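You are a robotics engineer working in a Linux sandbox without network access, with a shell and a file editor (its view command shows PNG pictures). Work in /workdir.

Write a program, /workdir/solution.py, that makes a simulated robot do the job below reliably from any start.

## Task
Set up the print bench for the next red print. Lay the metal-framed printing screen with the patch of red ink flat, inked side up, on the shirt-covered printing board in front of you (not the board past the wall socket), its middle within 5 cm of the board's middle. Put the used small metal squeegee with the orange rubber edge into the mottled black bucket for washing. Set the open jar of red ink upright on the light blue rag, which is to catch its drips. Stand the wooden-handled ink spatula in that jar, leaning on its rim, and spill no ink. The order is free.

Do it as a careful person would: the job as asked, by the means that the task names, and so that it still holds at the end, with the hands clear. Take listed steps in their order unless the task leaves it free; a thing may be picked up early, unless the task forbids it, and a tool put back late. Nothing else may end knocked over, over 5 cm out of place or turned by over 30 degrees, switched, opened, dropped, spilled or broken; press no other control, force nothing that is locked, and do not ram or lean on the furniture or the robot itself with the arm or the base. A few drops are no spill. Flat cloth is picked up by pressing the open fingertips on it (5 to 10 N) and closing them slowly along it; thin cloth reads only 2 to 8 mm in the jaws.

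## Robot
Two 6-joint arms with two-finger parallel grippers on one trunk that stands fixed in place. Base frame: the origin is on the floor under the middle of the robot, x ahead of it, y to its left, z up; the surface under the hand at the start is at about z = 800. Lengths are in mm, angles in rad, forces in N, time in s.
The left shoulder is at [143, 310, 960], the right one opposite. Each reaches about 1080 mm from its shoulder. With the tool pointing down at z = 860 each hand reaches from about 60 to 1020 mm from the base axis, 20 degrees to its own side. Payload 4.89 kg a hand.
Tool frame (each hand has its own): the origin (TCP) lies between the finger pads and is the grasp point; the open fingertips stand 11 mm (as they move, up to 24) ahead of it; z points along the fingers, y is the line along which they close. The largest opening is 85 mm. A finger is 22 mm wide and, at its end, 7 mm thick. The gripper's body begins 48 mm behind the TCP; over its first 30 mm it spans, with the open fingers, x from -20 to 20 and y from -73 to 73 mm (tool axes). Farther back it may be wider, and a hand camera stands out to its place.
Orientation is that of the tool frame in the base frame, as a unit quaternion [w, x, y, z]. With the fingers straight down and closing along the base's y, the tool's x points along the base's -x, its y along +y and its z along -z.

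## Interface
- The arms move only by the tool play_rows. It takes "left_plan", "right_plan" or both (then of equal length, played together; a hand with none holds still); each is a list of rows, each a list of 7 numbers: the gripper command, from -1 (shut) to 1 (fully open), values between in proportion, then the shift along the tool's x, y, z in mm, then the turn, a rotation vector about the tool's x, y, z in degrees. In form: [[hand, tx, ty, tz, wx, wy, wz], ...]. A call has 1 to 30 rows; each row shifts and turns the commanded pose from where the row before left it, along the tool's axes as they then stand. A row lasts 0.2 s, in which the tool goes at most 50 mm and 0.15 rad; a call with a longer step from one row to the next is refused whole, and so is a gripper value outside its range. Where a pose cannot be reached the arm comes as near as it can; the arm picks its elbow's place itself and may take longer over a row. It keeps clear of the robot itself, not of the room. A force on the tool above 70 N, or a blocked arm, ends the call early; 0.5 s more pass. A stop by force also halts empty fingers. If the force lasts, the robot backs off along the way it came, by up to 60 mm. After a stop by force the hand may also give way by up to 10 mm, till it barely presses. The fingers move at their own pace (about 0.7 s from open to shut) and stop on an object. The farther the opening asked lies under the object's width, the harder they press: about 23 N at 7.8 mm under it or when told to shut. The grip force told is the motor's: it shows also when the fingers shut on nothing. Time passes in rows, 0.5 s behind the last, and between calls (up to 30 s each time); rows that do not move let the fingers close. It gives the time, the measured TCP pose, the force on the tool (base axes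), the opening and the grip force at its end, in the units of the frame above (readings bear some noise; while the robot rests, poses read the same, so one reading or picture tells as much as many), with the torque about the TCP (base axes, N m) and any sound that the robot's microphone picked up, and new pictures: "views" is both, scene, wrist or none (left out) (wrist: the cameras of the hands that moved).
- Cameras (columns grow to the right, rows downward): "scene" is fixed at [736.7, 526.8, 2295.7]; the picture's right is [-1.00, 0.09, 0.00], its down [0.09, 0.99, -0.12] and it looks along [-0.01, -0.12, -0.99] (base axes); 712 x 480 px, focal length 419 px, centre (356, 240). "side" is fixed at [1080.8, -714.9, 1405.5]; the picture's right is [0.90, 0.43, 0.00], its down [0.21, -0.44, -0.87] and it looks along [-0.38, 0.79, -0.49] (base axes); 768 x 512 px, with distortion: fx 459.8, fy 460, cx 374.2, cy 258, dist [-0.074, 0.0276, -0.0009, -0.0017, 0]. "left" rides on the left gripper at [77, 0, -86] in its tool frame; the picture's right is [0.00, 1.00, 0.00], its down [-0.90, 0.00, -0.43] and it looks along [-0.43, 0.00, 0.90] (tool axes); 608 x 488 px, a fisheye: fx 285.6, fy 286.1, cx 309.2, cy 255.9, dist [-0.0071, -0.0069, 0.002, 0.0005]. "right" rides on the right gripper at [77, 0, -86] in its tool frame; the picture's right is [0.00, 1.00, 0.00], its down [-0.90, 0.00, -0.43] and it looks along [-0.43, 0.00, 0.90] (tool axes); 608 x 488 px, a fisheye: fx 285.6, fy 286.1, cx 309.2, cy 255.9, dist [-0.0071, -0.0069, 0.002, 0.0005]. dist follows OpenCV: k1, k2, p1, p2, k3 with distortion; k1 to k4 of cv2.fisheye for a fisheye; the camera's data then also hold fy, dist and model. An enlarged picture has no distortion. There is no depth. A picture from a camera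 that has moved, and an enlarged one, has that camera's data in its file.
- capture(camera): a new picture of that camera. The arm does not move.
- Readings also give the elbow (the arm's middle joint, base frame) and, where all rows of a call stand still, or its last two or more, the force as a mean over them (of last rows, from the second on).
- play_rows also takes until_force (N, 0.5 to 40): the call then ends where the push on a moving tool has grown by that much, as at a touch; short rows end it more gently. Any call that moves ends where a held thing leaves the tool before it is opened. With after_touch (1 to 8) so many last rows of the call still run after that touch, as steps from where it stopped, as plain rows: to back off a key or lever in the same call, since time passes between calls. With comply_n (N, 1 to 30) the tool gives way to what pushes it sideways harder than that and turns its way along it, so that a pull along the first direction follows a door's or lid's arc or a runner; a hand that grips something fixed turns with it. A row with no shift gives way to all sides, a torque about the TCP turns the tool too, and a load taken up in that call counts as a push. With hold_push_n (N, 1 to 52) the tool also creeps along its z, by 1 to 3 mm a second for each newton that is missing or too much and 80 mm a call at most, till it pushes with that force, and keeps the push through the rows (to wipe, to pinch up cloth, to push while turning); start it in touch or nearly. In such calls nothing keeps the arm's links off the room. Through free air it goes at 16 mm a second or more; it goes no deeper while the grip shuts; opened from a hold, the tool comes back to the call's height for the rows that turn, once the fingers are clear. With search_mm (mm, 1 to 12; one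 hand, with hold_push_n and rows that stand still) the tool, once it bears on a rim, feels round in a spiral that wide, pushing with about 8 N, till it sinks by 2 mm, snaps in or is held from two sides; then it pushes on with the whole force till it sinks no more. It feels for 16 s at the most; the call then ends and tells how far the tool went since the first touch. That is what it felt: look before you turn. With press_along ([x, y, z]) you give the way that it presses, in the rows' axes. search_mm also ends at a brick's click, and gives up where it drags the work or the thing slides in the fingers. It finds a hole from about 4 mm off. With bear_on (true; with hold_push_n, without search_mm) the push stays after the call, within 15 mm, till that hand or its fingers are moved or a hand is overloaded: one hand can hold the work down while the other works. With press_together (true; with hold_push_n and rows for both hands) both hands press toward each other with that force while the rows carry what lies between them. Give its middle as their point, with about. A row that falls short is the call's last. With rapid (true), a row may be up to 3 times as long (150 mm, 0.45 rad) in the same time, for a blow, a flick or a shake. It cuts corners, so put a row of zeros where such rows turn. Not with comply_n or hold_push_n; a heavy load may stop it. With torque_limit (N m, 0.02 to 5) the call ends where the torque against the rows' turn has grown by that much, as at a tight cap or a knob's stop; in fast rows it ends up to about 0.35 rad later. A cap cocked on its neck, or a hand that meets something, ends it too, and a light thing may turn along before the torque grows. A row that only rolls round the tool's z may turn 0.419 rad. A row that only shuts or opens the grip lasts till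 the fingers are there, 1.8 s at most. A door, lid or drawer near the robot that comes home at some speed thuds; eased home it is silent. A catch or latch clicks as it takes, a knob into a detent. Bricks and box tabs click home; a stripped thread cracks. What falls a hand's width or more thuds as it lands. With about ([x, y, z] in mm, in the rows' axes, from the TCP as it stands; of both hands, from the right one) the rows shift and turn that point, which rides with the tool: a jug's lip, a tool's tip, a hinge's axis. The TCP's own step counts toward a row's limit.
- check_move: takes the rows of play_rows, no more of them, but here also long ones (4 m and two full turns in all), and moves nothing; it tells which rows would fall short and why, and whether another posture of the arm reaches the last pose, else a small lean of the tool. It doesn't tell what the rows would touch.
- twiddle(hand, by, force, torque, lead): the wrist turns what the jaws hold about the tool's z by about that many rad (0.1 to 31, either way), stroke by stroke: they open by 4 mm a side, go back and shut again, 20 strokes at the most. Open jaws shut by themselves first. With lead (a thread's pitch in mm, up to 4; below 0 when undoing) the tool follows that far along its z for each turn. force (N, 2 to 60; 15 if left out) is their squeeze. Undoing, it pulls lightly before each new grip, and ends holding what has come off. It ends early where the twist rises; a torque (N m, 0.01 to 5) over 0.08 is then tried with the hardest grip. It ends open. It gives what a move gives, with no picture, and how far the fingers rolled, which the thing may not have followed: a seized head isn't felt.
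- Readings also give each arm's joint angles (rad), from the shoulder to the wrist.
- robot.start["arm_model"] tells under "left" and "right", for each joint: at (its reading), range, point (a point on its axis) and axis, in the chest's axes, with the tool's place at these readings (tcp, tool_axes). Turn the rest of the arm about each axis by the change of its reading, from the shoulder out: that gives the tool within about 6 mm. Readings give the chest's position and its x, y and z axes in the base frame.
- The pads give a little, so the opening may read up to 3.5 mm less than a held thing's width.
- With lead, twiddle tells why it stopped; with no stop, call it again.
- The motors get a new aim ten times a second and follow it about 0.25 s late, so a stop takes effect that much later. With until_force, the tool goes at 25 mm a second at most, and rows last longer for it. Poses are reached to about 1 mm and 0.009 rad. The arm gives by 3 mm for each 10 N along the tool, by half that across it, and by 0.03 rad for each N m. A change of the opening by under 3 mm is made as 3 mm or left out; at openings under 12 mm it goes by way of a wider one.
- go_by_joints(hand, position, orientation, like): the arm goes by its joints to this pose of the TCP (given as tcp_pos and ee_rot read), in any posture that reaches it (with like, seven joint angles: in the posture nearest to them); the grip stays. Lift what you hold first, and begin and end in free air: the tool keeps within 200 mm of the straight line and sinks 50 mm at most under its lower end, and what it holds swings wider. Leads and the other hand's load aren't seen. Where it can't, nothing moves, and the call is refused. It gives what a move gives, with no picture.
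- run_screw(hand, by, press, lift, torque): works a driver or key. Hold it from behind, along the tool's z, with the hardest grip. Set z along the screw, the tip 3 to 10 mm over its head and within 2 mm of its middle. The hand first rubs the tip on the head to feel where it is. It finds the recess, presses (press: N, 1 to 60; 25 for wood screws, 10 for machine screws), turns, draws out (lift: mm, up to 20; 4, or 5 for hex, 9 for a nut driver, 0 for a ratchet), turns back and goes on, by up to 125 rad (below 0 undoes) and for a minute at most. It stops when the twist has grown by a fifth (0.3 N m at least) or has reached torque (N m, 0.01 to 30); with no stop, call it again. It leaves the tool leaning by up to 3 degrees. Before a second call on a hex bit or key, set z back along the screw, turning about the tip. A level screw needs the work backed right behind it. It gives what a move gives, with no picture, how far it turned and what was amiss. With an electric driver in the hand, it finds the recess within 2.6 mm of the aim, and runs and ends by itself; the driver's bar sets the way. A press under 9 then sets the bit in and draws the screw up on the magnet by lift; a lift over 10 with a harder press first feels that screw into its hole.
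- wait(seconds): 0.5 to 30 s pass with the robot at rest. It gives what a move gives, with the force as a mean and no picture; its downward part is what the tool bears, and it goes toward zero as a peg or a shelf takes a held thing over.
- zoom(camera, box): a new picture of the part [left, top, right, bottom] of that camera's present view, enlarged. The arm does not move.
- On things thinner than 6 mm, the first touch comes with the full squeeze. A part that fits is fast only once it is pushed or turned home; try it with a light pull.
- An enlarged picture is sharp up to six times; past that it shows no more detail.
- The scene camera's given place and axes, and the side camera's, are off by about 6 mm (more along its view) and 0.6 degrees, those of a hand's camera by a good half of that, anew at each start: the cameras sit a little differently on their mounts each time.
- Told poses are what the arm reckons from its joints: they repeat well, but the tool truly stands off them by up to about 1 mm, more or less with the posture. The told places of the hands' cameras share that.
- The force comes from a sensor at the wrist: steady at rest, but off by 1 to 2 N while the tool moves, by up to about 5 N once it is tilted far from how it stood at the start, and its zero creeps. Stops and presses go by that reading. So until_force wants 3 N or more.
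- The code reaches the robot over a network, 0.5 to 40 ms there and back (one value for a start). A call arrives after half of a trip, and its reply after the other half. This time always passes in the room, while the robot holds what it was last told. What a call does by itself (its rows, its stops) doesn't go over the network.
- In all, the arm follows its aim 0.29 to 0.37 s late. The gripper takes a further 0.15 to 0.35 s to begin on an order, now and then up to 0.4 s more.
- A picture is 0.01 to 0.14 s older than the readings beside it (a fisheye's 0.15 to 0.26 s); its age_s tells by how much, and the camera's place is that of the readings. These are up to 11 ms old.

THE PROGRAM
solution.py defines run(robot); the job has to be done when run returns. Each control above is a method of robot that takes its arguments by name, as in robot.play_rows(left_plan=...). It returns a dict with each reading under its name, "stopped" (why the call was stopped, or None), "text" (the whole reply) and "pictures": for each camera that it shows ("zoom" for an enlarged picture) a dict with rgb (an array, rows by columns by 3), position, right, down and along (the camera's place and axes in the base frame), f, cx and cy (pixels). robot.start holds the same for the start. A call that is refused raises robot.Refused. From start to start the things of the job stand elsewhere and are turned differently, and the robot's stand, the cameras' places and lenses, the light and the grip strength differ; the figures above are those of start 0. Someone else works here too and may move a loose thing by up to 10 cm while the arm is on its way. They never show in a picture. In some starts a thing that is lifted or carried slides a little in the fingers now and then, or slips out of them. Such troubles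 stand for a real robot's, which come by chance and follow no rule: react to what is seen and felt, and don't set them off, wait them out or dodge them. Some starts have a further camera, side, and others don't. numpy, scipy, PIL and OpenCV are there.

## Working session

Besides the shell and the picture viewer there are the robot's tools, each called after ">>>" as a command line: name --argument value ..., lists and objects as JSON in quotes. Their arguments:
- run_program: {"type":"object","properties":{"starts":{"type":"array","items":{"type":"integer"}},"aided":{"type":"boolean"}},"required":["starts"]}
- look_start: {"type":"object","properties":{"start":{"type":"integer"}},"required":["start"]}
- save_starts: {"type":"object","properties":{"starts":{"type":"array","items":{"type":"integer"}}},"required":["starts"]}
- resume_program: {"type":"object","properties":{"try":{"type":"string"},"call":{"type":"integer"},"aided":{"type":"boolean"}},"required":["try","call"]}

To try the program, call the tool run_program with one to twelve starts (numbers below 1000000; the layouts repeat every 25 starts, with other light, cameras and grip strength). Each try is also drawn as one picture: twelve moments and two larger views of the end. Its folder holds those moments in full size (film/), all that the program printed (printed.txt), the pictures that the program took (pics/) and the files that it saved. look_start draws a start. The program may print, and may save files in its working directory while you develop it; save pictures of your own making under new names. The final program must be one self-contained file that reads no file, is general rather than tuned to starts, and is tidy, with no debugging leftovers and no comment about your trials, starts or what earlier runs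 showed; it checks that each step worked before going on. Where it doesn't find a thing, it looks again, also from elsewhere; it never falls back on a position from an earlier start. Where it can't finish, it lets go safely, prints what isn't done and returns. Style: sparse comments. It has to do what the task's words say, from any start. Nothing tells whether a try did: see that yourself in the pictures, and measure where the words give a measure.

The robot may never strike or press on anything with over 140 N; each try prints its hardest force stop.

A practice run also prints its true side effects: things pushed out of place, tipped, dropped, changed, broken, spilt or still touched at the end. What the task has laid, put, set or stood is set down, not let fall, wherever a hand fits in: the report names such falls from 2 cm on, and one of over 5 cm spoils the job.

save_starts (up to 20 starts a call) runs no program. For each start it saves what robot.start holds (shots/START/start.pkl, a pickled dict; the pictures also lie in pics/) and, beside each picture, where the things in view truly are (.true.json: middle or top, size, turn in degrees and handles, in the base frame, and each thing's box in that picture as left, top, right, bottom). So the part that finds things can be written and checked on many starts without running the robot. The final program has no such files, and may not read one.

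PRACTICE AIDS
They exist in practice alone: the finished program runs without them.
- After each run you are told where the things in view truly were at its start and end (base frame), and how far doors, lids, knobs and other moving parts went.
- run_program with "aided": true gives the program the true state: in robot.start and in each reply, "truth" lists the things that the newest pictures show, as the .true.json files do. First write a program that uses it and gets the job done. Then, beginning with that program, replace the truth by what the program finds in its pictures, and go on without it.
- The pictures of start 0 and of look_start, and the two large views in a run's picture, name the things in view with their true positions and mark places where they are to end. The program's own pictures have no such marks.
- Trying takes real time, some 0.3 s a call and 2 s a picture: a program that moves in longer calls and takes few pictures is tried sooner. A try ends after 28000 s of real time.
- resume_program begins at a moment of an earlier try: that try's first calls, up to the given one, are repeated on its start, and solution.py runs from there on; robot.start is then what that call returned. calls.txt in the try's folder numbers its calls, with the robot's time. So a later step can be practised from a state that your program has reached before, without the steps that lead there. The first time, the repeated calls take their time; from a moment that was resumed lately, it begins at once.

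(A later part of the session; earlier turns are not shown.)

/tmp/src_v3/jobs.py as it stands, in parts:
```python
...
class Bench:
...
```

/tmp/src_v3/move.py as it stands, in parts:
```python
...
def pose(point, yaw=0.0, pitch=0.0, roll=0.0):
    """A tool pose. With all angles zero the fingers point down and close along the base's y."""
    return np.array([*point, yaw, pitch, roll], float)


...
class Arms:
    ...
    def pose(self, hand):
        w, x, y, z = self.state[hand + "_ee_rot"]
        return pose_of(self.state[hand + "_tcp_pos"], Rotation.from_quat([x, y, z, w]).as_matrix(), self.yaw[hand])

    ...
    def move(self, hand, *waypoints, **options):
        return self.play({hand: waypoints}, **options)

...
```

```bash
cd /workdir; ls; ls dev src; wc -l src/*.py; cat src/jobs.py
```

```text
dev
pics
runs
shots
solution.py
src
start0
dev:
arm.py
base.py
build.sh
colours.py
d1.py
d2.py
d3.py
d4.py
data.py
drops.py
e1.py
e10.py
e11.py
e2.py
e3.py
e4.py
e5.py
e6.py
e7.py
e8.py
e9.py
ends.py
geo.py
lay.py
m1.png
m2.png
mont.py
moved.py
reach.py
rep.py
sub.py
summ.py
tform.py
thandle.py
tsee.py
x1.py
x2.py
x3.py

src:
debug.py
jobs.py
move.py
see.py
   15 src/debug.py
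  544 src/jobs.py
  192 src/move.py
  241 src/see.py
  992 total


# ---------------------------------------------------------------- the job

BUCKET_RADIUS, BUCKET_RIM, BUCKET_FLOOR = 116.0, 961.0, 807.0
SHOULDER_SWEEP = 224.0
JAR_RADIUS, JAR_RIM, JAR_FLOOR, JAR_TAPER, JAR_LIFT = 54.0, 885.0, 804.0, 5.5, 45.0
PLATE_TOP, SQUEEGEE_CARRY, HANDLE_TOP = 818.0, 968.0, 816.0
BAR_ACROSS, BAR_HEIGHT, BAR_PITCH, SCREEN_MASS_CENTRE = 210.0, 842.5, -30.0, -6.0


class Thing:
    """A thing of the job: the hand that looks at it, that hand's pose relative to it, and the forms it shows."""

    def __init__(self, name, hand, viewpoint, *forms):
        self.name, self.hand, self.viewpoint, self.forms = name, hand, viewpoint, forms


BOARD = Thing("the printing board", "left", pose((-250, 40, 1120), pitch=-15), SHIRT)
SCREEN = Thing("the screen", "left", pose((-150, -50, 1130), pitch=-10), INKED_MESH)
BUCKET = Thing("the bucket", "left", pose((70, 0, 1190)), BUCKET_MOUTH)
SQUEEGEE = Thing("the squeegee", "left", pose((0, -35, 1040), yaw=90), LYING_SQUEEGEE, STANDING_SQUEEGEE)
JAR = Thing("the jar", "right", pose((40, 0, 1050)), JAR_MOUTH)
RAG = Thing("the rag", "right", pose((40, 0, 1050)), BLUE_CLOTH)
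SPATULA = Thing("the spatula", "right", pose((70, 0, 1030)), FLAT_SPATULA, SPATULA_ON_EDGE)


def jar_grasp(spot):
    return pose(spot.at(z=JAR_RIM - 5) - (0, JAR_RADIUS - 0.5, 0), roll=-JAR_TAPER)


def bar_grasp(screen, along, side, lift=0.0):
    return pose(screen.at(along, side * BAR_ACROSS, BAR_HEIGHT + lift), screen.yaw, BAR_PITCH)


class Bench:
    def __init__(self, robot):
        self.arms = Arms(robot)
        self.known = {}
        self.bucket_eased = False
        self.scene = self.view = self.board = self.corner = None

    # ---- finding things

    def survey(self):
        self.overview()
        self.board = Spot(*self.locate(BOARD)[:2])
        self.corner = Spot(self.board.x - 625, self.board.y + 908)
        self.arms.parking["left"] = pose((450, self.board.y + 560, 1220))
        screen = self.best(SCREEN, self.scene, self.areas(SCREEN)[0])
        if screen.score >= 1:
            self.known[SCREEN] = screen

    def overview(self):
        self.arms.park()
        self.scene = self.arms.picture("scene")

    def on_bare_bench(self, x, y):
        bare = (x > self.corner.x + 5) & (y < self.corner.y - 25)
        if SCREEN in self.known:
            bare &= (abs(x - self.known[SCREEN].x) > 325) | (abs(y - self.known[SCREEN].y) > 235)
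        return bare

    def beside_bucket(self, x, y):
        bucket = self.known[BUCKET]
        return self.on_bare_bench(x, y) & (np.hypot(x - bucket.x, y - bucket.y) > BUCKET_RADIUS + 10)

    def best(self, thing, view, area):
        allowed = {BOARD: None, SCREEN: None, SQUEEGEE: self.beside_bucket}.get(thing, self.on_bare_bench)
        return ranked([form.best(view, area, allowed) for form in thing.forms])[0]

    def areas(self, thing):
        """Where to look for a thing: first where it belongs, then on the whole bench within reach."""
        if thing is BOARD:
            return [(700, 1200, -450, 500)]
        x, y = self.board[:2]
        if thing is SCREEN:
            return [(x - 150, x + 100, y - 150, self.corner.y - 150)]
        low, high = (y + 50, self.corner.y) if thing.hand == "left" else (y - 550, y + 300)
        return [(self.corner.x, x - 320, low, high), (self.corner.x, x - 100, low - 200, high)]

    def viewpoint(self, hand, offset, spot):
        tool = shifted(offset, spot.at())
        if self.corner and tool[1] > self.corner.y - 100:
            # Turned round, the camera is on the wall's side and has the bench as its background.
            tool[1], tool[3] = self.corner.y - 120, -90
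        return within_reach(hand, tool, SHORTEST_REACH + 100)

    def guesses(self, thing):
        """Likely places: where it last was, then from the pictures at hand, then from new ones."""
        if thing in self.known:
            yield self.known.pop(thing)
            self.overview()
        for area in self.areas(thing):
            spots = ranked([self.best(thing, view, area) for view in (self.scene, self.view) if view])
            yield from (spot for spot in spots if spot.score > 0.7)
            for y in np.linspace(area[3] - 50, area[2] + 150, 4):
                tool = self.viewpoint(thing.hand, pose((0, 0, 1150)), Spot((area[0] + area[1]) / 2, y))
                spot = self.best(thing, self.arms.look(thing.hand, tool), area)
                if spot.score > 0.8:
                    yield spot

    def see(self, thing, guess):
        """Looks from above a guessed place, and follows the thing till it is seen from close by."""
        for _ in range(3):
            self.view = self.arms.look(thing.hand, self.viewpoint(thing.hand, thing.viewpoint, guess))
            spot = self.best(thing, self.view, around(guess, 170))
            if spot.gap(guess) < 50 and spot.score >= 1:
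                self.known[thing] = spot
                note('SEE', thing.name[4:], spot)
                return spot
            note('MISS', thing.name[4:], guess, spot)
            if spot.gap(guess) < 20 or spot.score < 0.7:
                break
            guess = spot
        return None

    def locate(self, thing):
        for guess in self.guesses(thing):
            spot = self.see(thing, guess)
            if spot:
                return spot
        raise Trouble(thing.name + " was not found")

    def hover(self, thing, spot, above):
        """Waits at the pose above(spot), where a last look has to show the thing unmoved."""
        for _ in range(4):
            seen = self.best(thing, self.arms.look(thing.hand, above(spot)), around(spot, 130))
            note('last', seen)
            if seen.score > 0.7 and seen.gap(spot) < 13 and abs(wrap(seen.yaw - spot.yaw)) < 10:
                return spot
            if seen.score >= 1:
                self.known[thing] = seen
            spot = seen if seen.score >= 1 and seen.gap(spot) < 25 else self.locate(thing)
        raise Trouble(thing.name + " is not seen steadily")

    def clearance(self, hand, path):
        """The least room that the arm has from the bucket and the side wall along a path."""
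        room = np.inf
        bucket = self.known.get(BUCKET)
        for tool in [path[0]] + [tool for a, b in zip(path, path[1:]) for tool in between(a, b, 5)]:
            for a, b, radius in links(hand, tool)[0]:
                points = np.linspace(a, b, 16)
                room = min(room, self.corner.y - points[:, 1].max() - radius)
                if bucket:
                    beside = np.hypot(*(points[:, :2] - bucket[:2]).T) - BUCKET_RADIUS
                    gaps = np.hypot(np.maximum(beside, 0), np.maximum(points[:, 2] - BUCKET_RIM, 0))
                    room = min(room, gaps.min() - radius)
        return room

    def roomiest(self, hand, paths):
        """The first of the paths that leaves the arm enough room, or else the one that leaves most."""
        path = max(paths, key=lambda path: min(self.clearance(hand, path), 18))
        if self.clearance(hand, path) < 0:
            raise Trouble(f"there is no room for the {hand} hand")
        return path

    def drag(self, hand, path, push):
        """Presses the shut fingertips on a thing where the path begins and takes it along."""
        arms = self.arms
        arms.opening[hand] = 0.0
        arms.travel(hand, shifted(path[0], 30 * UP))
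        arms.go(hand, shifted(path[0], 15 * UP), step=15)
        if arms.lower(24, hand):
            sunk = (arms.pose(hand) - path[0])[2]
            if sunk > -7:
                arms.move(hand, rest=3, hold_push_n=push)
                arms.move(hand, *[shifted(tool, sunk * UP) for tool in path[1:]], step=10, rest=1, hold_push_n=push)
        arms.move(hand, shifted(arms.pose(hand), 45 * UP), step=20)

    # ---- squeegee

    def free_shoulder(self):
        """A bucket that the left shoulder would brush on its way to the squeegee is eased a little off."""
        bucket = self.known[BUCKET]
        outward = (bucket.at() - MOUNT["left"]) * (1, 1, 0)
        short = SHOULDER_SWEEP + BUCKET_RADIUS + 12 - np.linalg.norm(outward)
        if short > 0 and not self.bucket_eased:
            self.bucket_eased = True
            start = pose(bucket.at(z=BUCKET_FLOOR + FINGERTIP) + (30, 0, 0))
            self.drag("left", [start, shifted(start, min(short + 3, 37) * unit(outward))], 11)
            self.locate(BUCKET)

    def find_squeegee(self):
        self.arms.opening["left"] = 85.0
        squeegee = self.locate(SQUEEGEE)
        corner = CORNER.best(self.view, around(self.corner, 30))
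        if corner.score > 1.5:
            self.corner = corner
        note('corner', corner)
        return squeegee

    def slide_squeegee(self, squeegee, stops, swing):
        """Drags the squeegee's middle through the stops while turning it by swing degrees."""
        route = np.array([squeegee.at(), *stops])
        lengths = np.cumsum([0, *np.linalg.norm(np.diff(route, axis=0), axis=1)])
        shares = lengths / lengths[-1]
        tips = [point + 4 * heading(squeegee.yaw + 90 + swing * share) + PLATE_TOP * UP
                for point, share in zip(route, shares)]
        yaws = (90, 125, 55, 160, 20)
        upright = [[backed(pose(tip, yaw + 1.15 * swing * (share - 0.5)), FINGERTIP)
                    for tip, share in zip(tips, shares)] for yaw in yaws]
        leaning = [[backed(pose_of(tip, turn(heading(way), 15) @ axes(pose(tip, yaw)), yaw), FINGERTIP + 2)
                    for tip in (tips[0], tips[0] + route[1] - route[0])]
                   for way in range(0, 360, 45) for yaw in yaws]
        path = self.roomiest("left", upright + leaning)
        note('drag', path, self.clearance("left", path))
        self.drag("left", path, 11)
        self.known[SQUEEGEE] = Spot(*(squeegee.at() + (path[-1] - path[0])[:3])[:2])

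    def bring_to_edge(self):
        """The squeegee is too wide for the jaws, so one end is brought over the bench's edge."""
        for _ in range(9):
            squeegee = self.find_squeegee()
            lane = self.corner.y - 92
            swing = wrap(-squeegee.yaw, 180)
            placed = abs(swing) < 12 and abs(squeegee.y - lane) < 15 and 16 < squeegee.x - self.corner.x < 27
            if placed or squeegee.form is STANDING_SQUEEGEE:
                return squeegee
            edge, inland = np.array([self.corner.x + 21, lane, 0]), np.array([self.corner.x + 100, lane - 15, 0])
            goal = edge if abs(swing) < 20 else inland
            if goal is inland and squeegee.y > lane:
                self.slide_squeegee(squeegee, [inland + (80, 0, 0)], 0)
            elif np.linalg.norm(goal - squeegee.at()) < 1.6 * abs(swing):
                # It follows the fingers' turn only while it slides.
                self.slide_squeegee(squeegee, [goal + (20 + 0.7 * abs(swing), 0, 0), goal], swing)
            else:
                self.slide_squeegee(squeegee, [goal], swing)
        raise Trouble("the squeegee could not be brought to the edge")

    def pick_from_edge(self, squeegee):
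        """Ends with the squeegee on end and low, but with the fingertips higher than it would stand."""
        arms = self.arms
        upper_tip = squeegee.at(across=4, z=PLATE_TOP) - 22 * heading(wrap(squeegee.yaw, 180))
        grasp = backed(pose(upper_tip, 90, roll=60), 22)
        grasp = shifted(grasp, 16 * axes(grasp)[:, 1])
        edge, lane = self.corner.x, grasp[1]
        outside = pose((edge + 10, lane, 930), 90, roll=30)
        arms.opening["left"] = 60.0
        arms.go("left", outside, backed(grasp, 45), step=30)
        if arms.move("left", grasp, step=9, until_force=7):
            arms.grip(0, "left")
            if arms.holds("left", 12, 45):
                return (arms.move("left", shifted(grasp, 65 * UP), step=12)
                        and arms.move("left", pose((edge + 70, lane, 932), 90, roll=37),
                                      pose((edge + 145, lane - 40, SQUEEGEE_CARRY), 90), step=36))
        arms.grip(60, "left")
        arms.move("left", backed(arms.pose("left"), 45), outside, step=20)
        return False

    def pick_from_above(self, squeegee):
        arms = self.arms
        yaw = 90 + wrap(squeegee.yaw - 90, 180)
        grasp, = self.roomiest("left", [[pose(squeegee.at(along, z=893), yaw, pitch)]
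                                        for pitch in (0, -8, 8) for along in (12, 0, 22)])
        arms.opening["left"] = 44.0
        arms.travel("left", backed(grasp, 50))
        if arms.move("left", grasp, step=8, until_force=3):
            arms.grip(0, "left")
        return arms.move("left", shifted(grasp, (SQUEEGEE_CARRY - grasp[2]) * UP), step=20)

    def stand_in_bucket(self):
        arms = self.arms
        bucket, here = self.known[BUCKET], arms.pose("left")
        way = (bucket.at() - here[:3]) * (1, 1, 0)
        beside = shifted(here, way * max(0, 1 - 205 / np.linalg.norm(way)))
        path = [beside, shifted(beside, 122 * UP)]
        for _ in range(3):
            if not arms.move("left", *path, pose(bucket.at(z=1105), 90), step=36, rest=2):
                return
            seen = self.best(BUCKET, arms.picture("left"), around(bucket, 130))
            note('bucket', seen, arms.width('left'))
            if seen.score < 0.7:
                raise Trouble("the bucket is no longer there")
            path, moved, bucket = [], seen.gap(bucket), seen
            self.known[BUCKET] = bucket
            if moved < 25:
                break
        if arms.holds("left", 12, 28) and arms.move("left", pose(bucket.at(z=945), 90), step=32):
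            arms.lower(70, "left", force=3)
        arms.grip(arms.width("left") + 10, "left")
        arms.move("left", shifted(arms.pose("left"), 60 * UP), step=12)

    def squeegee_done(self):
        self.arms.park("right")
        self.arms.opening["left"] = 85.0
        bucket = self.locate(BUCKET)
        x, y = np.mgrid[-88:89:2, -88:89:2]
        mouth = np.stack([bucket.x + x, bucket.y + y, np.full(x.shape, BUCKET_RIM)], -1)[np.hypot(x, y) < 88]
        rubber = self.view.sample(mouth[None], COLOURS.index("warm")) > 0
        note('rubber', rubber.sum())
        return rubber.sum() >= 15

    def squeegee_step(self):
        arms = self.arms
        self.free_shoulder()
        squeegee = self.bring_to_edge()
        pick = self.pick_from_above if squeegee.form is STANDING_SQUEEGEE else self.pick_from_edge
        if pick(squeegee) and arms.holds("left", 12, 28):
            self.stand_in_bucket()
        x, y = arms.pose("left")[:2]
        self.known[SQUEEGEE] = Spot(max(x, self.corner.x + 40), y)

    # ---- jar

    def jar_done(self):
        self.arms.park("left")
        self.arms.opening["right"] = 85.0
        rag = self.locate(RAG)
        jar = self.best(JAR, self.view, around(rag, 40))
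        note('jar on rag', jar)
        if jar.score >= 1:
            self.known[JAR] = jar
        return jar.score >= 1 and jar.gap(rag) < 35

    def jar_step(self):
        """The jar is pinched by its wall, and lifted by more than it could slide in the fingers."""
        arms = self.arms
        rag, jar = self.known[RAG], self.locate(JAR)
        arms.opening["right"] = 32.0
        grasp = jar_grasp(self.hover(JAR, jar, lambda jar: backed(jar_grasp(jar), 60)))
        arms.go("right", backed(grasp, 40), step=15)
        if arms.move("right", grasp, step=8, until_force=5):
            arms.grip(0, "right")
            if arms.holds("right", 1.2, 12):
                if arms.move("right", shifted(grasp, JAR_LIFT * UP), step=9):
                    arms.move("right", shifted(jar_grasp(rag), JAR_LIFT * UP), step=20)
                self.known[JAR] = Spot(*(arms.pose("right")[:2] + (0, JAR_RADIUS)))
                if arms.holds("right", 1.2, 12):
                    arms.lower(JAR_LIFT + 8, "right")
            arms.grip(24, "right")
        arms.move("right", backed(arms.pose("right"), 60), step=15)

    # ---- screen

    def screen_goal(self):
        # A little short of the middle, so that the frame's pins clear the hinge block.
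        return Spot(self.board.x - 14, self.board.y)

    def take_bars(self, screen, grasps):
        arms = self.arms
        before = self.best(SCREEN, arms.picture("scene"), around(screen, 50))
        for hand, grasp in grasps.items():
            arms.opening[hand] = 62.0
            arms.travel(hand, shifted(grasp, 38 * UP))
        after = self.best(SCREEN, arms.picture("scene"), around(screen, 125))
        note('screen?', screen, before, after)
        if after.score >= 1 and after.gap(before) > 15:
            return False
        if arms.play({hand: [grasp] for hand, grasp in grasps.items()}, step=8, until_force=7):
            arms.grip(0, *grasps)
        return all(arms.holds(hand, 25, 35) for hand in grasps)

    def leave_bars(self, *hands):
        arms = self.arms
        holding = [hand for hand in hands if arms.holds(hand, 25, 40)]
        for _ in range(3):
            heights = {hand: arms.pose(hand)[2] - BAR_HEIGHT for hand in holding}
            if max(heights.values(), default=0) < 6:
                break
            arms.play({hand: [shifted(arms.pose(hand), (2 - heights[hand]) * UP)] for hand in holding},
                      step=4, until_force=18)
        note('bars', [(arms.pose(hand), arms.width(hand)) for hand in hands])
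        arms.grip(58, *hands)
        arms.play({hand: [shifted(arms.pose(hand), 45 * UP)] for hand in hands}, step=20)

    def slide_screen(self, screen):
        """One hand raises the near side and draws the screen along its battens, into the other's reach."""
        arms = self.arms
        goal = Spot(self.screen_goal().x, self.board.y + 225)
        along = SCREEN_MASS_CENTRE - 15

        def raised(spot):
            tool = bar_grasp(spot, along, -1, 22)
            return pose_of(tool[:3], turn(heading(spot.yaw), -2.9) @ axes(tool), spot.yaw)

        if self.take_bars(screen, {"left": bar_grasp(screen, along, -1)}):
            if arms.move("left", raised(screen), step=7) and arms.move("left", raised(goal), step=25):
                arms.move("left", bar_grasp(goal, along, -1, 10), step=6)
            bar = arms.pose("left")
            self.known[SCREEN] = Spot(bar[0] - along, bar[1] + BAR_ACROSS)
        self.leave_bars("left")

    def carry_screen(self, screen):
        """Both hands carry the screen, on a line through its centre of mass."""
        arms, goal = self.arms, self.screen_goal()

        def grasps(spot, skew, lift=0.0):
            return {"left": bar_grasp(spot, SCREEN_MASS_CENTRE + skew, 1, lift),
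                    "right": bar_grasp(spot, SCREEN_MASS_CENTRE - skew, -1, lift)}

        def stretch(skew):
            return max(reach_of(hand, tool) for spot in (screen, goal) for hand, tool in grasps(spot, skew).items())

        skew = min(range(0, 150, 5), key=lambda skew: max(stretch(skew), LONGEST_REACH - 20))
        note('skew', skew, stretch(skew))
        if self.take_bars(screen, grasps(screen, skew)):
            if arms.play({hand: [tool] for hand, tool in grasps(screen, skew, 23).items()}, step=7):
                arms.play({hand: [tool] for hand, tool in grasps(goal, skew, 23).items()}, step=22, rest=1)
            self.known[SCREEN] = Spot(*(arms.pose("left") + arms.pose("right"))[:2] / 2)
        self.leave_bars("left", "right")

    def screen_done(self):
        self.arms.park("right")
        self.arms.opening["left"] = 85.0
        screen = self.locate(SCREEN)
        return screen.gap(self.screen_goal()) < 20 and abs(screen.yaw) < 8

    def screen_step(self):
        screen = self.known[SCREEN]
        if screen.y > self.board.y + 245:
            self.slide_screen(screen)
        else:
            self.carry_screen(screen)

    # ---- spatula

    def spatula_done(self):
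        self.arms.park("left")
        self.arms.opening["right"] = 85.0
        jar = self.locate(JAR)
        handle = HANDLE_ON_RIM.best(self.view, around(jar, 0))
        note('leaning', handle)
        return handle.score >= 1

    def draw_clear(self, spatula):
        """A spatula close beside the jar, or with its blade on the jar or the frame, is drawn away by its handle."""
        jar, handle, tip = self.known[JAR].at(), spatula.at(-65), spatula.at(103)
        if np.linalg.norm(handle - jar) < 135 or np.linalg.norm(tip - jar) < JAR_RADIUS + 5:
            way = unit(handle - jar)
        elif not self.on_bare_bench(*tip[:2]):
            way = -heading(spatula.yaw)
        else:
            return False
        yaw = wrist_yaw("right", handle, np.degrees(np.arctan2(-way[1], -way[0])))
        start = backed(pose(handle + HANDLE_TOP * UP, yaw), FINGERTIP)
        note('draw', start, way * 100)
        self.drag("right", [start, shifted(start, 50 * way)], 6)
        self.known[SPATULA] = Spot(*(spatula.at() + 50 * way)[:2])
        return True

    def dip_path(self, spatula, grasp, yaw):
        """The blade goes toward the far corner of the jar's floor: from nearer by, the handle tips it out."""
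        tip = spatula.at(103, z=BENCH + 3)
        rotation = turn(UP, yaw) @ turn((0, 1, 0), 43) @ turn(UP, -grasp[3])
        return [swung(grasp, tip, rotation, self.known[JAR].at(z=z) + beyond * heading(yaw), yaw)
                for beyond, z in ((15, JAR_RIM + 30), (38, JAR_FLOOR + 22))]

    def spatula_plan(self, spatula):
        """A grasp and a way into the jar, best from the near side, so that only the blade passes over the ink."""
        yaw = wrist_yaw("right", spatula.at(-55), spatula.yaw)
        for dip_yaw in (90, 45, 0, -45, -90):
            for pitch in (0, 10, -10, 20, -17, -24):
                tips = spatula.at(-55, z=BENCH + 2.5 + 11 * abs(np.sin(np.radians(pitch))))
                grasp = backed(pose(tips, yaw, pitch), FINGERTIP)
                path = self.dip_path(spatula, grasp, dip_yaw)
                if (all(SHORTEST_REACH < reach_of("right", tool) < LONGEST_REACH - 10 for tool in (grasp, *path))
                        and min(self.clearance("right", path), self.clearance("right", [grasp])) > 10):
                    return grasp, dip_yaw
        raise Trouble("the spatula cannot be taken to the jar from where it lies")

    def pick_spatula(self, grasp):
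        arms = self.arms
        arms.go("right", backed(grasp, 25), step=20)
        if arms.move("right", grasp, step=6, until_force=5):
            arms.grip(0, "right")
            if arms.holds("right", 11, 27):
                return True
            arms.grip(48, "right")
        arms.move("right", backed(arms.pose("right"), 60), step=20)
        return False

    def dip_spatula(self, spatula, grasp, dip_yaw):
        arms, jar = self.arms, self.known[JAR]
        beside = within_reach("right", pose(jar.at(-45, -155, 950), -20, grasp[4]))
        path = [shifted(grasp, 20 * UP), beside]
        if spatula.y > beside[1] or abs(grasp[3]) > 45:
            path.insert(1, shifted(grasp, (beside[2] - grasp[2]) * UP))
        if not arms.move("right", *path, step=30, rest=2):
            return
        seen = self.best(JAR, arms.picture("right"), around(jar, 130))
        note('jar', jar, seen, arms.width('right'), grasp, dip_yaw)
        if seen.score < 0.7 or seen.gap(jar) > 13:
            arms.move("right", *reversed(path[:-1]), step=30)
            raise Trouble("the jar is no longer there")
        if arms.holds("right", 11, 27) and arms.move("right", *self.dip_path(spatula, grasp, dip_yaw), step=22):
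            arms.lower(34, "right", force=5)
            note('dipped', arms.pose('right') - self.dip_path(spatula, grasp, dip_yaw)[1], arms.width('right'))
            arms.grip(42, "right")
            arms.move("right", backed(arms.pose("right"), 50), step=12)

    def spatula_step(self):
        if not self.jar_done():
            self.jar_step()
            return
        spatula = self.locate(SPATULA)
        if self.draw_clear(spatula):
            return
        self.arms.opening["right"] = 48.0
        spatula = self.hover(SPATULA, spatula, lambda spatula: backed(self.spatula_plan(spatula)[0], 85))
        grasp, dip_yaw = self.spatula_plan(spatula)
        if self.pick_spatula(grasp):
            self.dip_spatula(spatula, grasp, dip_yaw)
            self.known[SPATULA] = Spot(*self.arms.pose("right")[:2])

    # ---- the whole

    def let_go(self):
        """Sets down what a hand still holds and draws the hands back."""
        arms = self.arms
        for hand in MOUNT:
            if arms.holds(hand, 1.2, 45):
                note('LET GO', hand, arms.pose(hand), arms.width(hand))
                arms.lower(arms.pose(hand)[2] - BENCH - 20, hand)
                arms.grip(arms.width(hand) + 20, hand)
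        for hand in MOUNT:
            if arms.pose(hand)[2] < 925:
                arms.move(hand, backed(arms.pose(hand), 40), step=20)

    def work(self, done, step, tries):
        for remaining in range(tries, -1, -1):
            try:
                if done():
                    return True
                if remaining:
                    step()
            except (Trouble, self.arms.robot.Refused) as trouble:
                print("Trouble:", trouble)
                note('TROUBLE', trouble)
            self.let_go()
        return False


def run(robot):
    bench = Bench(robot)
    jobs = [("the squeegee is not in the bucket", bench.squeegee_done, bench.squeegee_step, 8),
            ("the jar is not on the rag", bench.jar_done, bench.jar_step, 8),
            ("the screen is not on the board", bench.screen_done, bench.screen_step, 10),
            ("the spatula is not in the jar", bench.spatula_done, bench.spatula_step, 10)]
    surveyed = bench.work(lambda: bench.board, bench.survey, 2)
    undone = [text for text, *job in jobs if not (surveyed and bench.work(*job))]
    if not bench.work(bench.arms.parked, bench.arms.park, 2):
        undone.append("the hands are not clear")
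    print("Not done: " + "; ".join(undone) if undone else "The bench is set up.")
```

```bash
cd /workdir; cat src/move.py; cat dev/d4.py; cat dev/build.sh; cat dev/sub.py
```

```text
# ---------------------------------------------------------------- moving

MOUNT = {"left": np.array([60.0, 420.0, 960.0]), "right": np.array([60.0, -420.0, 960.0])}
SIDE = {"left": 1, "right": -1}
FLIP = np.diag([-1.0, 1.0, -1.0])
FINGERTIP = 24.0
CRUISE = 1030.0
LONGEST_REACH = 802.0
SHORTEST_REACH = 200.0


class Trouble(Exception):
    pass


def pose(point, yaw=0.0, pitch=0.0, roll=0.0):
    """A tool pose. With all angles zero the fingers point down and close along the base's y."""
    return np.array([*point, yaw, pitch, roll], float)


def axes(tool):
    return Rotation.from_euler("ZYX", [tool[3], tool[4], -tool[5]], degrees=True).as_matrix() @ FLIP


def pose_of(point, matrix, near_yaw):
    yaw, pitch, roll = Rotation.from_matrix(matrix @ FLIP).as_euler("ZYX", degrees=True)
    return pose(point, near_yaw + wrap(yaw - near_yaw), pitch, -roll)


def swung(tool, pivot, rotation, to, near_yaw):
    """The tool after what it holds is turned about a pivot and that pivot is taken to a new place."""
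    return pose_of(to + rotation @ (tool[:3] - pivot), rotation @ axes(tool), near_yaw)


def shifted(tool, shift):
    return tool + pose(shift)


def backed(tool, distance):
    return shifted(tool, -distance * axes(tool)[:, 2])


def between(a, b, count):
    return [a + (b - a) * (i + 1) / count for i in range(count)]


def row_count(a, b, step):
    return int(max(1, np.ceil(np.linalg.norm((b - a)[:3]) / step), np.ceil(np.linalg.norm((b - a)[3:]) / 7.2)))


def azimuth_of(hand, point):
    """Where the arm's plane points when its wrist is above a point."""
    x, y, _ = point - MOUNT[hand]
    return np.degrees(np.arctan2(y, x) + SIDE[hand] * np.arcsin(min(1, 133.5 / np.hypot(x, y))))


def wrist_yaw(hand, point, yaw):
    """The nearest yaw that the wrist can take above a point."""
    azimuth = azimuth_of(hand, point)
    return azimuth + np.clip(wrap(yaw - azimuth), -165, 165)


def links(hand, tool):
    """The arm as capsules (end, end, radius), and the distance from its shoulder to its wrist."""
    mount, frame, tcp = MOUNT[hand], axes(tool), tool[:3]
    wrist = tcp - 242 * frame[:, 2]
    azimuth = azimuth_of(hand, wrist)
    ahead, inward = heading(azimuth), heading(azimuth - 90 * SIDE[hand])
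    spur = unit(np.cross(frame[:, 2], heading(azimuth + 90)))
    end = wrist - 100 * spur - 133.5 * inward
    reach = np.linalg.norm(end - mount)
    lift = np.arctan2((end - mount)[2], (end - mount) @ ahead)
    lift += np.arccos(np.clip((425 ** 2 + reach ** 2 - 392 ** 2) / (2 * 425 * reach), -1, 1))
    elbow = mount + 425 * (np.cos(lift) * ahead + np.sin(lift) * UP)
    return [(mount + 138 * inward, elbow + 138 * inward, 52), (elbow + 27 * inward, elbow + 147 * inward, 57),
            (elbow + 7 * inward, end + 7 * inward, 40), (end - 13 * inward, end + 127 * inward, 42),
            (wrist - 110 * spur, wrist + 10 * spur, 42), (wrist - 20 * frame[:, 2], tcp - 95 * frame[:, 2], 42),
            (tcp + frame @ (0, -50, -68), tcp + frame @ (0, 50, -68), 23),
            (tcp + frame @ (77, -12, -95), tcp + frame @ (77, 12, -95), 24)], reach


def reach_of(hand, tool):
    return links(hand, tool)[1]


def within_reach(hand, tool, shortest=SHORTEST_REACH):
    outward = unit((tool[:3] - MOUNT[hand]) * (1, 1, 0))
    for _ in range(100):
        reach = reach_of(hand, tool)
        if shortest < reach < LONGEST_REACH - 10:
            break
        tool = shifted(tool, (10 if reach <= shortest else -10) * outward)
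    return tool


class Arms:
    def __init__(self, robot):
        self.robot = robot
        self.state = robot.start
        self.yaw = {hand: 0.0 for hand in MOUNT}
        self.opening = {hand: 85.0 for hand in MOUNT}
        self.parking = {"left": pose((480, 470, 1220)), "right": pose((430, -430, 1220))}

    def pose(self, hand):
        w, x, y, z = self.state[hand + "_ee_rot"]
        return pose_of(self.state[hand + "_tcp_pos"], Rotation.from_quat([x, y, z, w]).as_matrix(), self.yaw[hand])

    def width(self, hand):
        return self.state[hand + "_width"]

    def holds(self, hand, least, most):
        return least <= self.width(hand) <= most and self.state[hand + "_grasp_force"] > 5

    def rows(self, hand, poses):
        rows = []
        for a, b in zip(poses, poses[1:]):
            swing = Rotation.from_matrix(axes(a).T @ axes(b)).as_rotvec(degrees=True)
            row = (self.opening[hand] / 42.5 - 1, *(axes(a).T @ (b - a)[:3]), *swing)
            rows.append([float(value) for value in row])
        return rows

    def play(self, paths, step=45, rest=0, **options):
        """Takes each hand through its waypoints, all in step. False if the move was stopped."""
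        poses = {hand: [self.pose(hand)] for hand in paths}
        for goals in zip(*paths.values()):
            count = max(row_count(poses[hand][-1], goal, step) for hand, goal in zip(paths, goals))
            for hand, goal in zip(paths, goals):
                poses[hand] += between(poses[hand][-1], goal, count)
        for hand in paths:
            poses[hand] += poses[hand][-1:] * rest
        total = min(len(track) for track in poses.values()) - 1
        calls = -(-total // 30)
        for call in range(calls):
            first, last = total * call // calls, total * (call + 1) // calls
            plans = {hand + "_plan": self.rows(hand, poses[hand][first:last + 1]) for hand in paths}
            self.state = self.robot.play_rows(**plans, **options)
            for hand in paths:
                self.yaw[hand] = poses[hand][last][3]
            if self.state["stopped"]:
                note('STOP', [(hand, self.pose(hand), self.width(hand)) for hand in paths], self.state['stopped'][18:])
                return False
        return True

    def move(self, hand, *waypoints, **options):
        return self.play({hand: waypoints}, **options)

    def go(self, hand, *waypoints, **options):
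        """A move through free air, which has to arrive."""
        for path in (waypoints, waypoints[-1:]):
            free = self.move(hand, *path, **options)
            if np.linalg.norm((self.pose(hand) - waypoints[-1])[:3]) < 4.5:
                return
            note('short', hand, self.pose(hand), waypoints[-1], self.state['stopped'])
            if not free:
                break
        raise Trouble(f"the {hand} hand did not get where it was sent")

    def travel(self, hand, goal, **options):
        """Goes up, across above everything on the bench, and down."""
        here = self.pose(hand)
        path = [within_reach(hand, shifted(tool, UP * max(0, CRUISE - tool[2]))) for tool in (here, goal)]
        if np.linalg.norm((goal - here)[:2]) < 45:
            path = []
        self.go(hand, *path, goal, **options)

    def parked(self, *hands):
        return all(np.linalg.norm(self.pose(hand) - self.parking[hand]) < 6 for hand in hands or MOUNT)

    def park(self, *hands):
        for hand in hands or MOUNT:
            if not self.parked(hand):
                self.opening[hand] = 85.0
                self.travel(hand, self.parking[hand])

    def grip(self, opening, *hands):
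        for hand in hands:
            self.opening[hand] = opening
        self.play({hand: [] for hand in hands}, rest=4)

    def lower(self, depth, *hands, force=4):
        """Feels downward. True if something was met."""
        return not self.play({hand: [shifted(self.pose(hand), -depth * UP)] for hand in hands},
                             step=2, until_force=force)

    def look(self, hand, viewpoint):
        self.travel(hand, viewpoint, rest=2)
        return self.picture(hand)

    def picture(self, camera):
        return View(self.robot.capture(camera=camera)["pictures"][camera])

def run(robot):
    b = Bench(robot); arms = b.arms
    def tr():
        t = {t["name"]: t for t in robot.capture(camera="side")["truth"]}.get("small bucket", {})
        print(arms.pose("left").round(0), arms.width("left"), t.get("centre"), t.get("tilt"), arms.state["stopped"], np.round(arms.state["left_joint angles"], 2))
    tr()
    arms.opening["left"] = 0.0
    for z in (1100, 1030, 990, 950, 910, 880, 861, 846):
        arms.move("left", pose((380, 309, z))); tr()
# sh dev/build.sh -> debugging build; sh dev/build.sh final -> clean build
cd /workdir
if [ "$1" = final ]; then cat src/see.py src/move.py src/jobs.py | grep -v '^ *note(' > solution.py
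else cat src/see.py src/move.py src/jobs.py src/debug.py > solution.py; fi
python -c "import solution"
def sub(f,a,b,n=1):
    f='/workdir/src/'+f+'.py'
    s=open(f).read(); assert s.count(a)>=1,(f,a)
    assert n==0 or s.count(a)==1,('many',f,a)
    open(f,'w').write(s.replace(a,b))
def cut(f,a,b,new):
    f='/workdir/src/'+f+'.py'
    s=open(f).read(); i=s.index(a); j=s.index(b,i) if b else len(s)
    open(f,'w').write(s[:i]+new+s[j:])
```

```bash
cd /workdir; cat > dev/d5.py <<'E'

def run(robot):
    b = Bench(robot); arms = b.arms
    def tr(tag):
        r = robot.capture(camera="side")
        t = {t["name"]: t for t in r["truth"]}.get("small bucket", {})
        print(tag, r.get("time"), arms.pose("left").round(0), t.get("centre"), t.get("tilt"), arms.state["stopped"], np.round(arms.state["left_wrist_force"],1), np.round(arms.state["left_joint angles"], 2))
    tr("start")
    arms.opening["left"] = 0.0
    for z in (1100, 1030, 1020, 1010, 1000, 990):
        arms.move("left", pose((380, 309, z))); tr("moved")
        robot.wait(seconds=2); tr("waited")
E
cat src/see.py src/move.py src/jobs.py src/debug.py dev/d5.py > solution.py; ls runs | tail -8; cat src/debug.py
```

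```text
032_start117
032_start118
032_start119
032_start120
032_start121
032_start122
032_start123
033_start115


def note(*things):
    def short(t):
        if isinstance(t, Spot):
            return "(%.0f,%.0f,%.0f|%.2f)" % tuple(t[:4]) + {STANDING_SQUEEGEE: "up", SPATULA_ON_EDGE: "edge"}.get(t.form, "")
        if isinstance(t, np.ndarray):
            return "[" + ",".join("%.0f" % v for v in t) + "]"
        if isinstance(t, float):
            return "%.1f" % t
        if isinstance(t, (list, tuple)):
            return " ".join(short(v) for v in t)
        return str(t)[:70]
    with open("notes.txt", "a") as f:
        f.write(short(things) + "\n")
```

>>> resume_program --try "032_start115" --call 7 --aided true

```text
start 115: the program ran to its end; ended at 34 s after 25 calls; force stops 0; side effects: none; picture: runs/034_start115/film.png
truly, at the start (base frame, mm): inking screen middle [881.0, 630.0, 827.0], turned -90.0 degrees; left platen top [878.0, -10.0, 812.0], turned -90.0 degrees; small squeegee middle [434.0, 704.0, 810.0], turned -150.0 degrees; small bucket middle [347.0, 310.0, 880.0], turned -177.0 degrees; red ink jar middle [446.0, -130.0, 843.0], turned 57.0 degrees; wiping rag middle [400.0, 61.0, 802.0], its own corners [[295.0, 148.0, 800.0], [310.0, -43.0, 800.0], [501.0, -24.0, 800.0], [485.0, 165.0, 800.0]], 96% lying open; ink spatula middle [313.0, -250.0, 808.0], turned 0.0 degrees; red jar top [446.0, -130.0, 804.0], turned 57.0 degrees
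truly, at the end (base frame, mm): inking screen middle [881.0, 630.0, 827.0], turned -90.0 degrees; left platen top [878.0, -10.0, 812.0], turned -90.0 degrees; small squeegee middle [434.0, 704.0, 810.0], turned -150.0 degrees; small bucket middle [360.0, 407.0, 880.0], turned -176.0 degrees; red ink jar middle [446.0, -130.0, 843.0], turned 57.0 degrees; wiping rag middle [400.0, 61.0, 802.0], its own corners [[295.0, 148.0, 800.0], [310.0, -43.0, 800.0], [501.0, -24.0, 800.0], [485.0, 165.0, 800.0]], 96% lying open; ink spatula middle [313.0, -250.0, 808.0], turned 0.0 degrees; red jar top [446.0, -130.0, 804.0], turned 57.0 degrees
start None [ 413.  285. 1191.   -0.   -0.   -0.] [347.0, 310.0, 880.0] 0 None [ 0.1 -0.2 -0.1] [ 0.   -0.32  0.    1.71  1.4   1.57 -0.  ]
moved None [ 380.  309. 1100.    0.    0.   -0.] [347.0, 310.0, 880.0] 0 None [ 0.  -0.2  0.4] [-0.07 -0.44  0.    2.02  1.58  1.57 -0.07]
waited None [ 380.  309. 1100.    0.    0.   -0.] [347.0, 310.0, 880.0] 0 None [ 0.  -0.2  0.4] [-0.07 -0.44  0.    2.02  1.58  1.57 -0.07]
moved None [ 380.  309. 1030.    0.    0.    0.] [347.0, 310.0, 880.0] 0 None [0.1 0.5 0.2] [-0.08 -0.42  0.    2.18  1.76  1.57 -0.07]
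waited None [ 380.  309. 1030.    0.    0.    0.] [347.0, 310.0, 880.0] 0 None [0.1 0.5 0.2] [-0.08 -0.42  0.    2.18  1.76  1.57 -0.07]
moved None [ 380.  309. 1020.    0.   -0.    0.] [355.0, 371.0, 880.0] 0 None [-0.1  0.  -0.1] [-0.07 -0.42  0.    2.21  1.8   1.57 -0.07]
waited None [ 380.  309. 1020.    0.   -0.    0.] [360.0, 407.0, 880.0] 0 None [-0.1  0.  -0.1] [-0.07 -0.42  0.    2.21  1.8   1.57 -0.07]
moved None [ 380.  310. 1010.    0.    0.   -0.] [360.0, 407.0, 880.0] 0 None [-0.5  0.4  0.2] [-0.07 -0.4   0.    2.23  1.83  1.58 -0.07]
waited None [ 380.  310. 1010.    0.    0.   -0.] [360.0, 407.0, 880.0] 0 None [-0.5  0.4  0.2] [-0.07 -0.4   0.    2.23  1.83  1.58 -0.07]
moved None [ 380.  309. 1000.   -0.    0.    0.] [360.0, 407.0, 880.0] 0 None [0.2 0.2 0. ] [-0.07 -0.4   0.    2.25  1.85  1.57 -0.08]
waited None [ 380.  309. 1000.   -0.    0.    0.] [360.0, 407.0, 880.0] 0 None [0.2 0.2 0. ] [-0.07 -0.4   0.    2.25  1.85  1.57 -0.08]
moved None [380. 309. 990.   0.  -0.   0.] [360.0, 407.0, 880.0] 0 None [-0.3  0.   0. ] [-0.07 -0.39  0.    2.28  1.89  1.57 -0.07]
waited None [380. 309. 990.   0.  -0.   0.] [360.0, 407.0, 880.0] 0 None [-0.3  0.   0. ] [-0.07 -0.39  0.    2.28  1.89  1.57 -0.07]
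```

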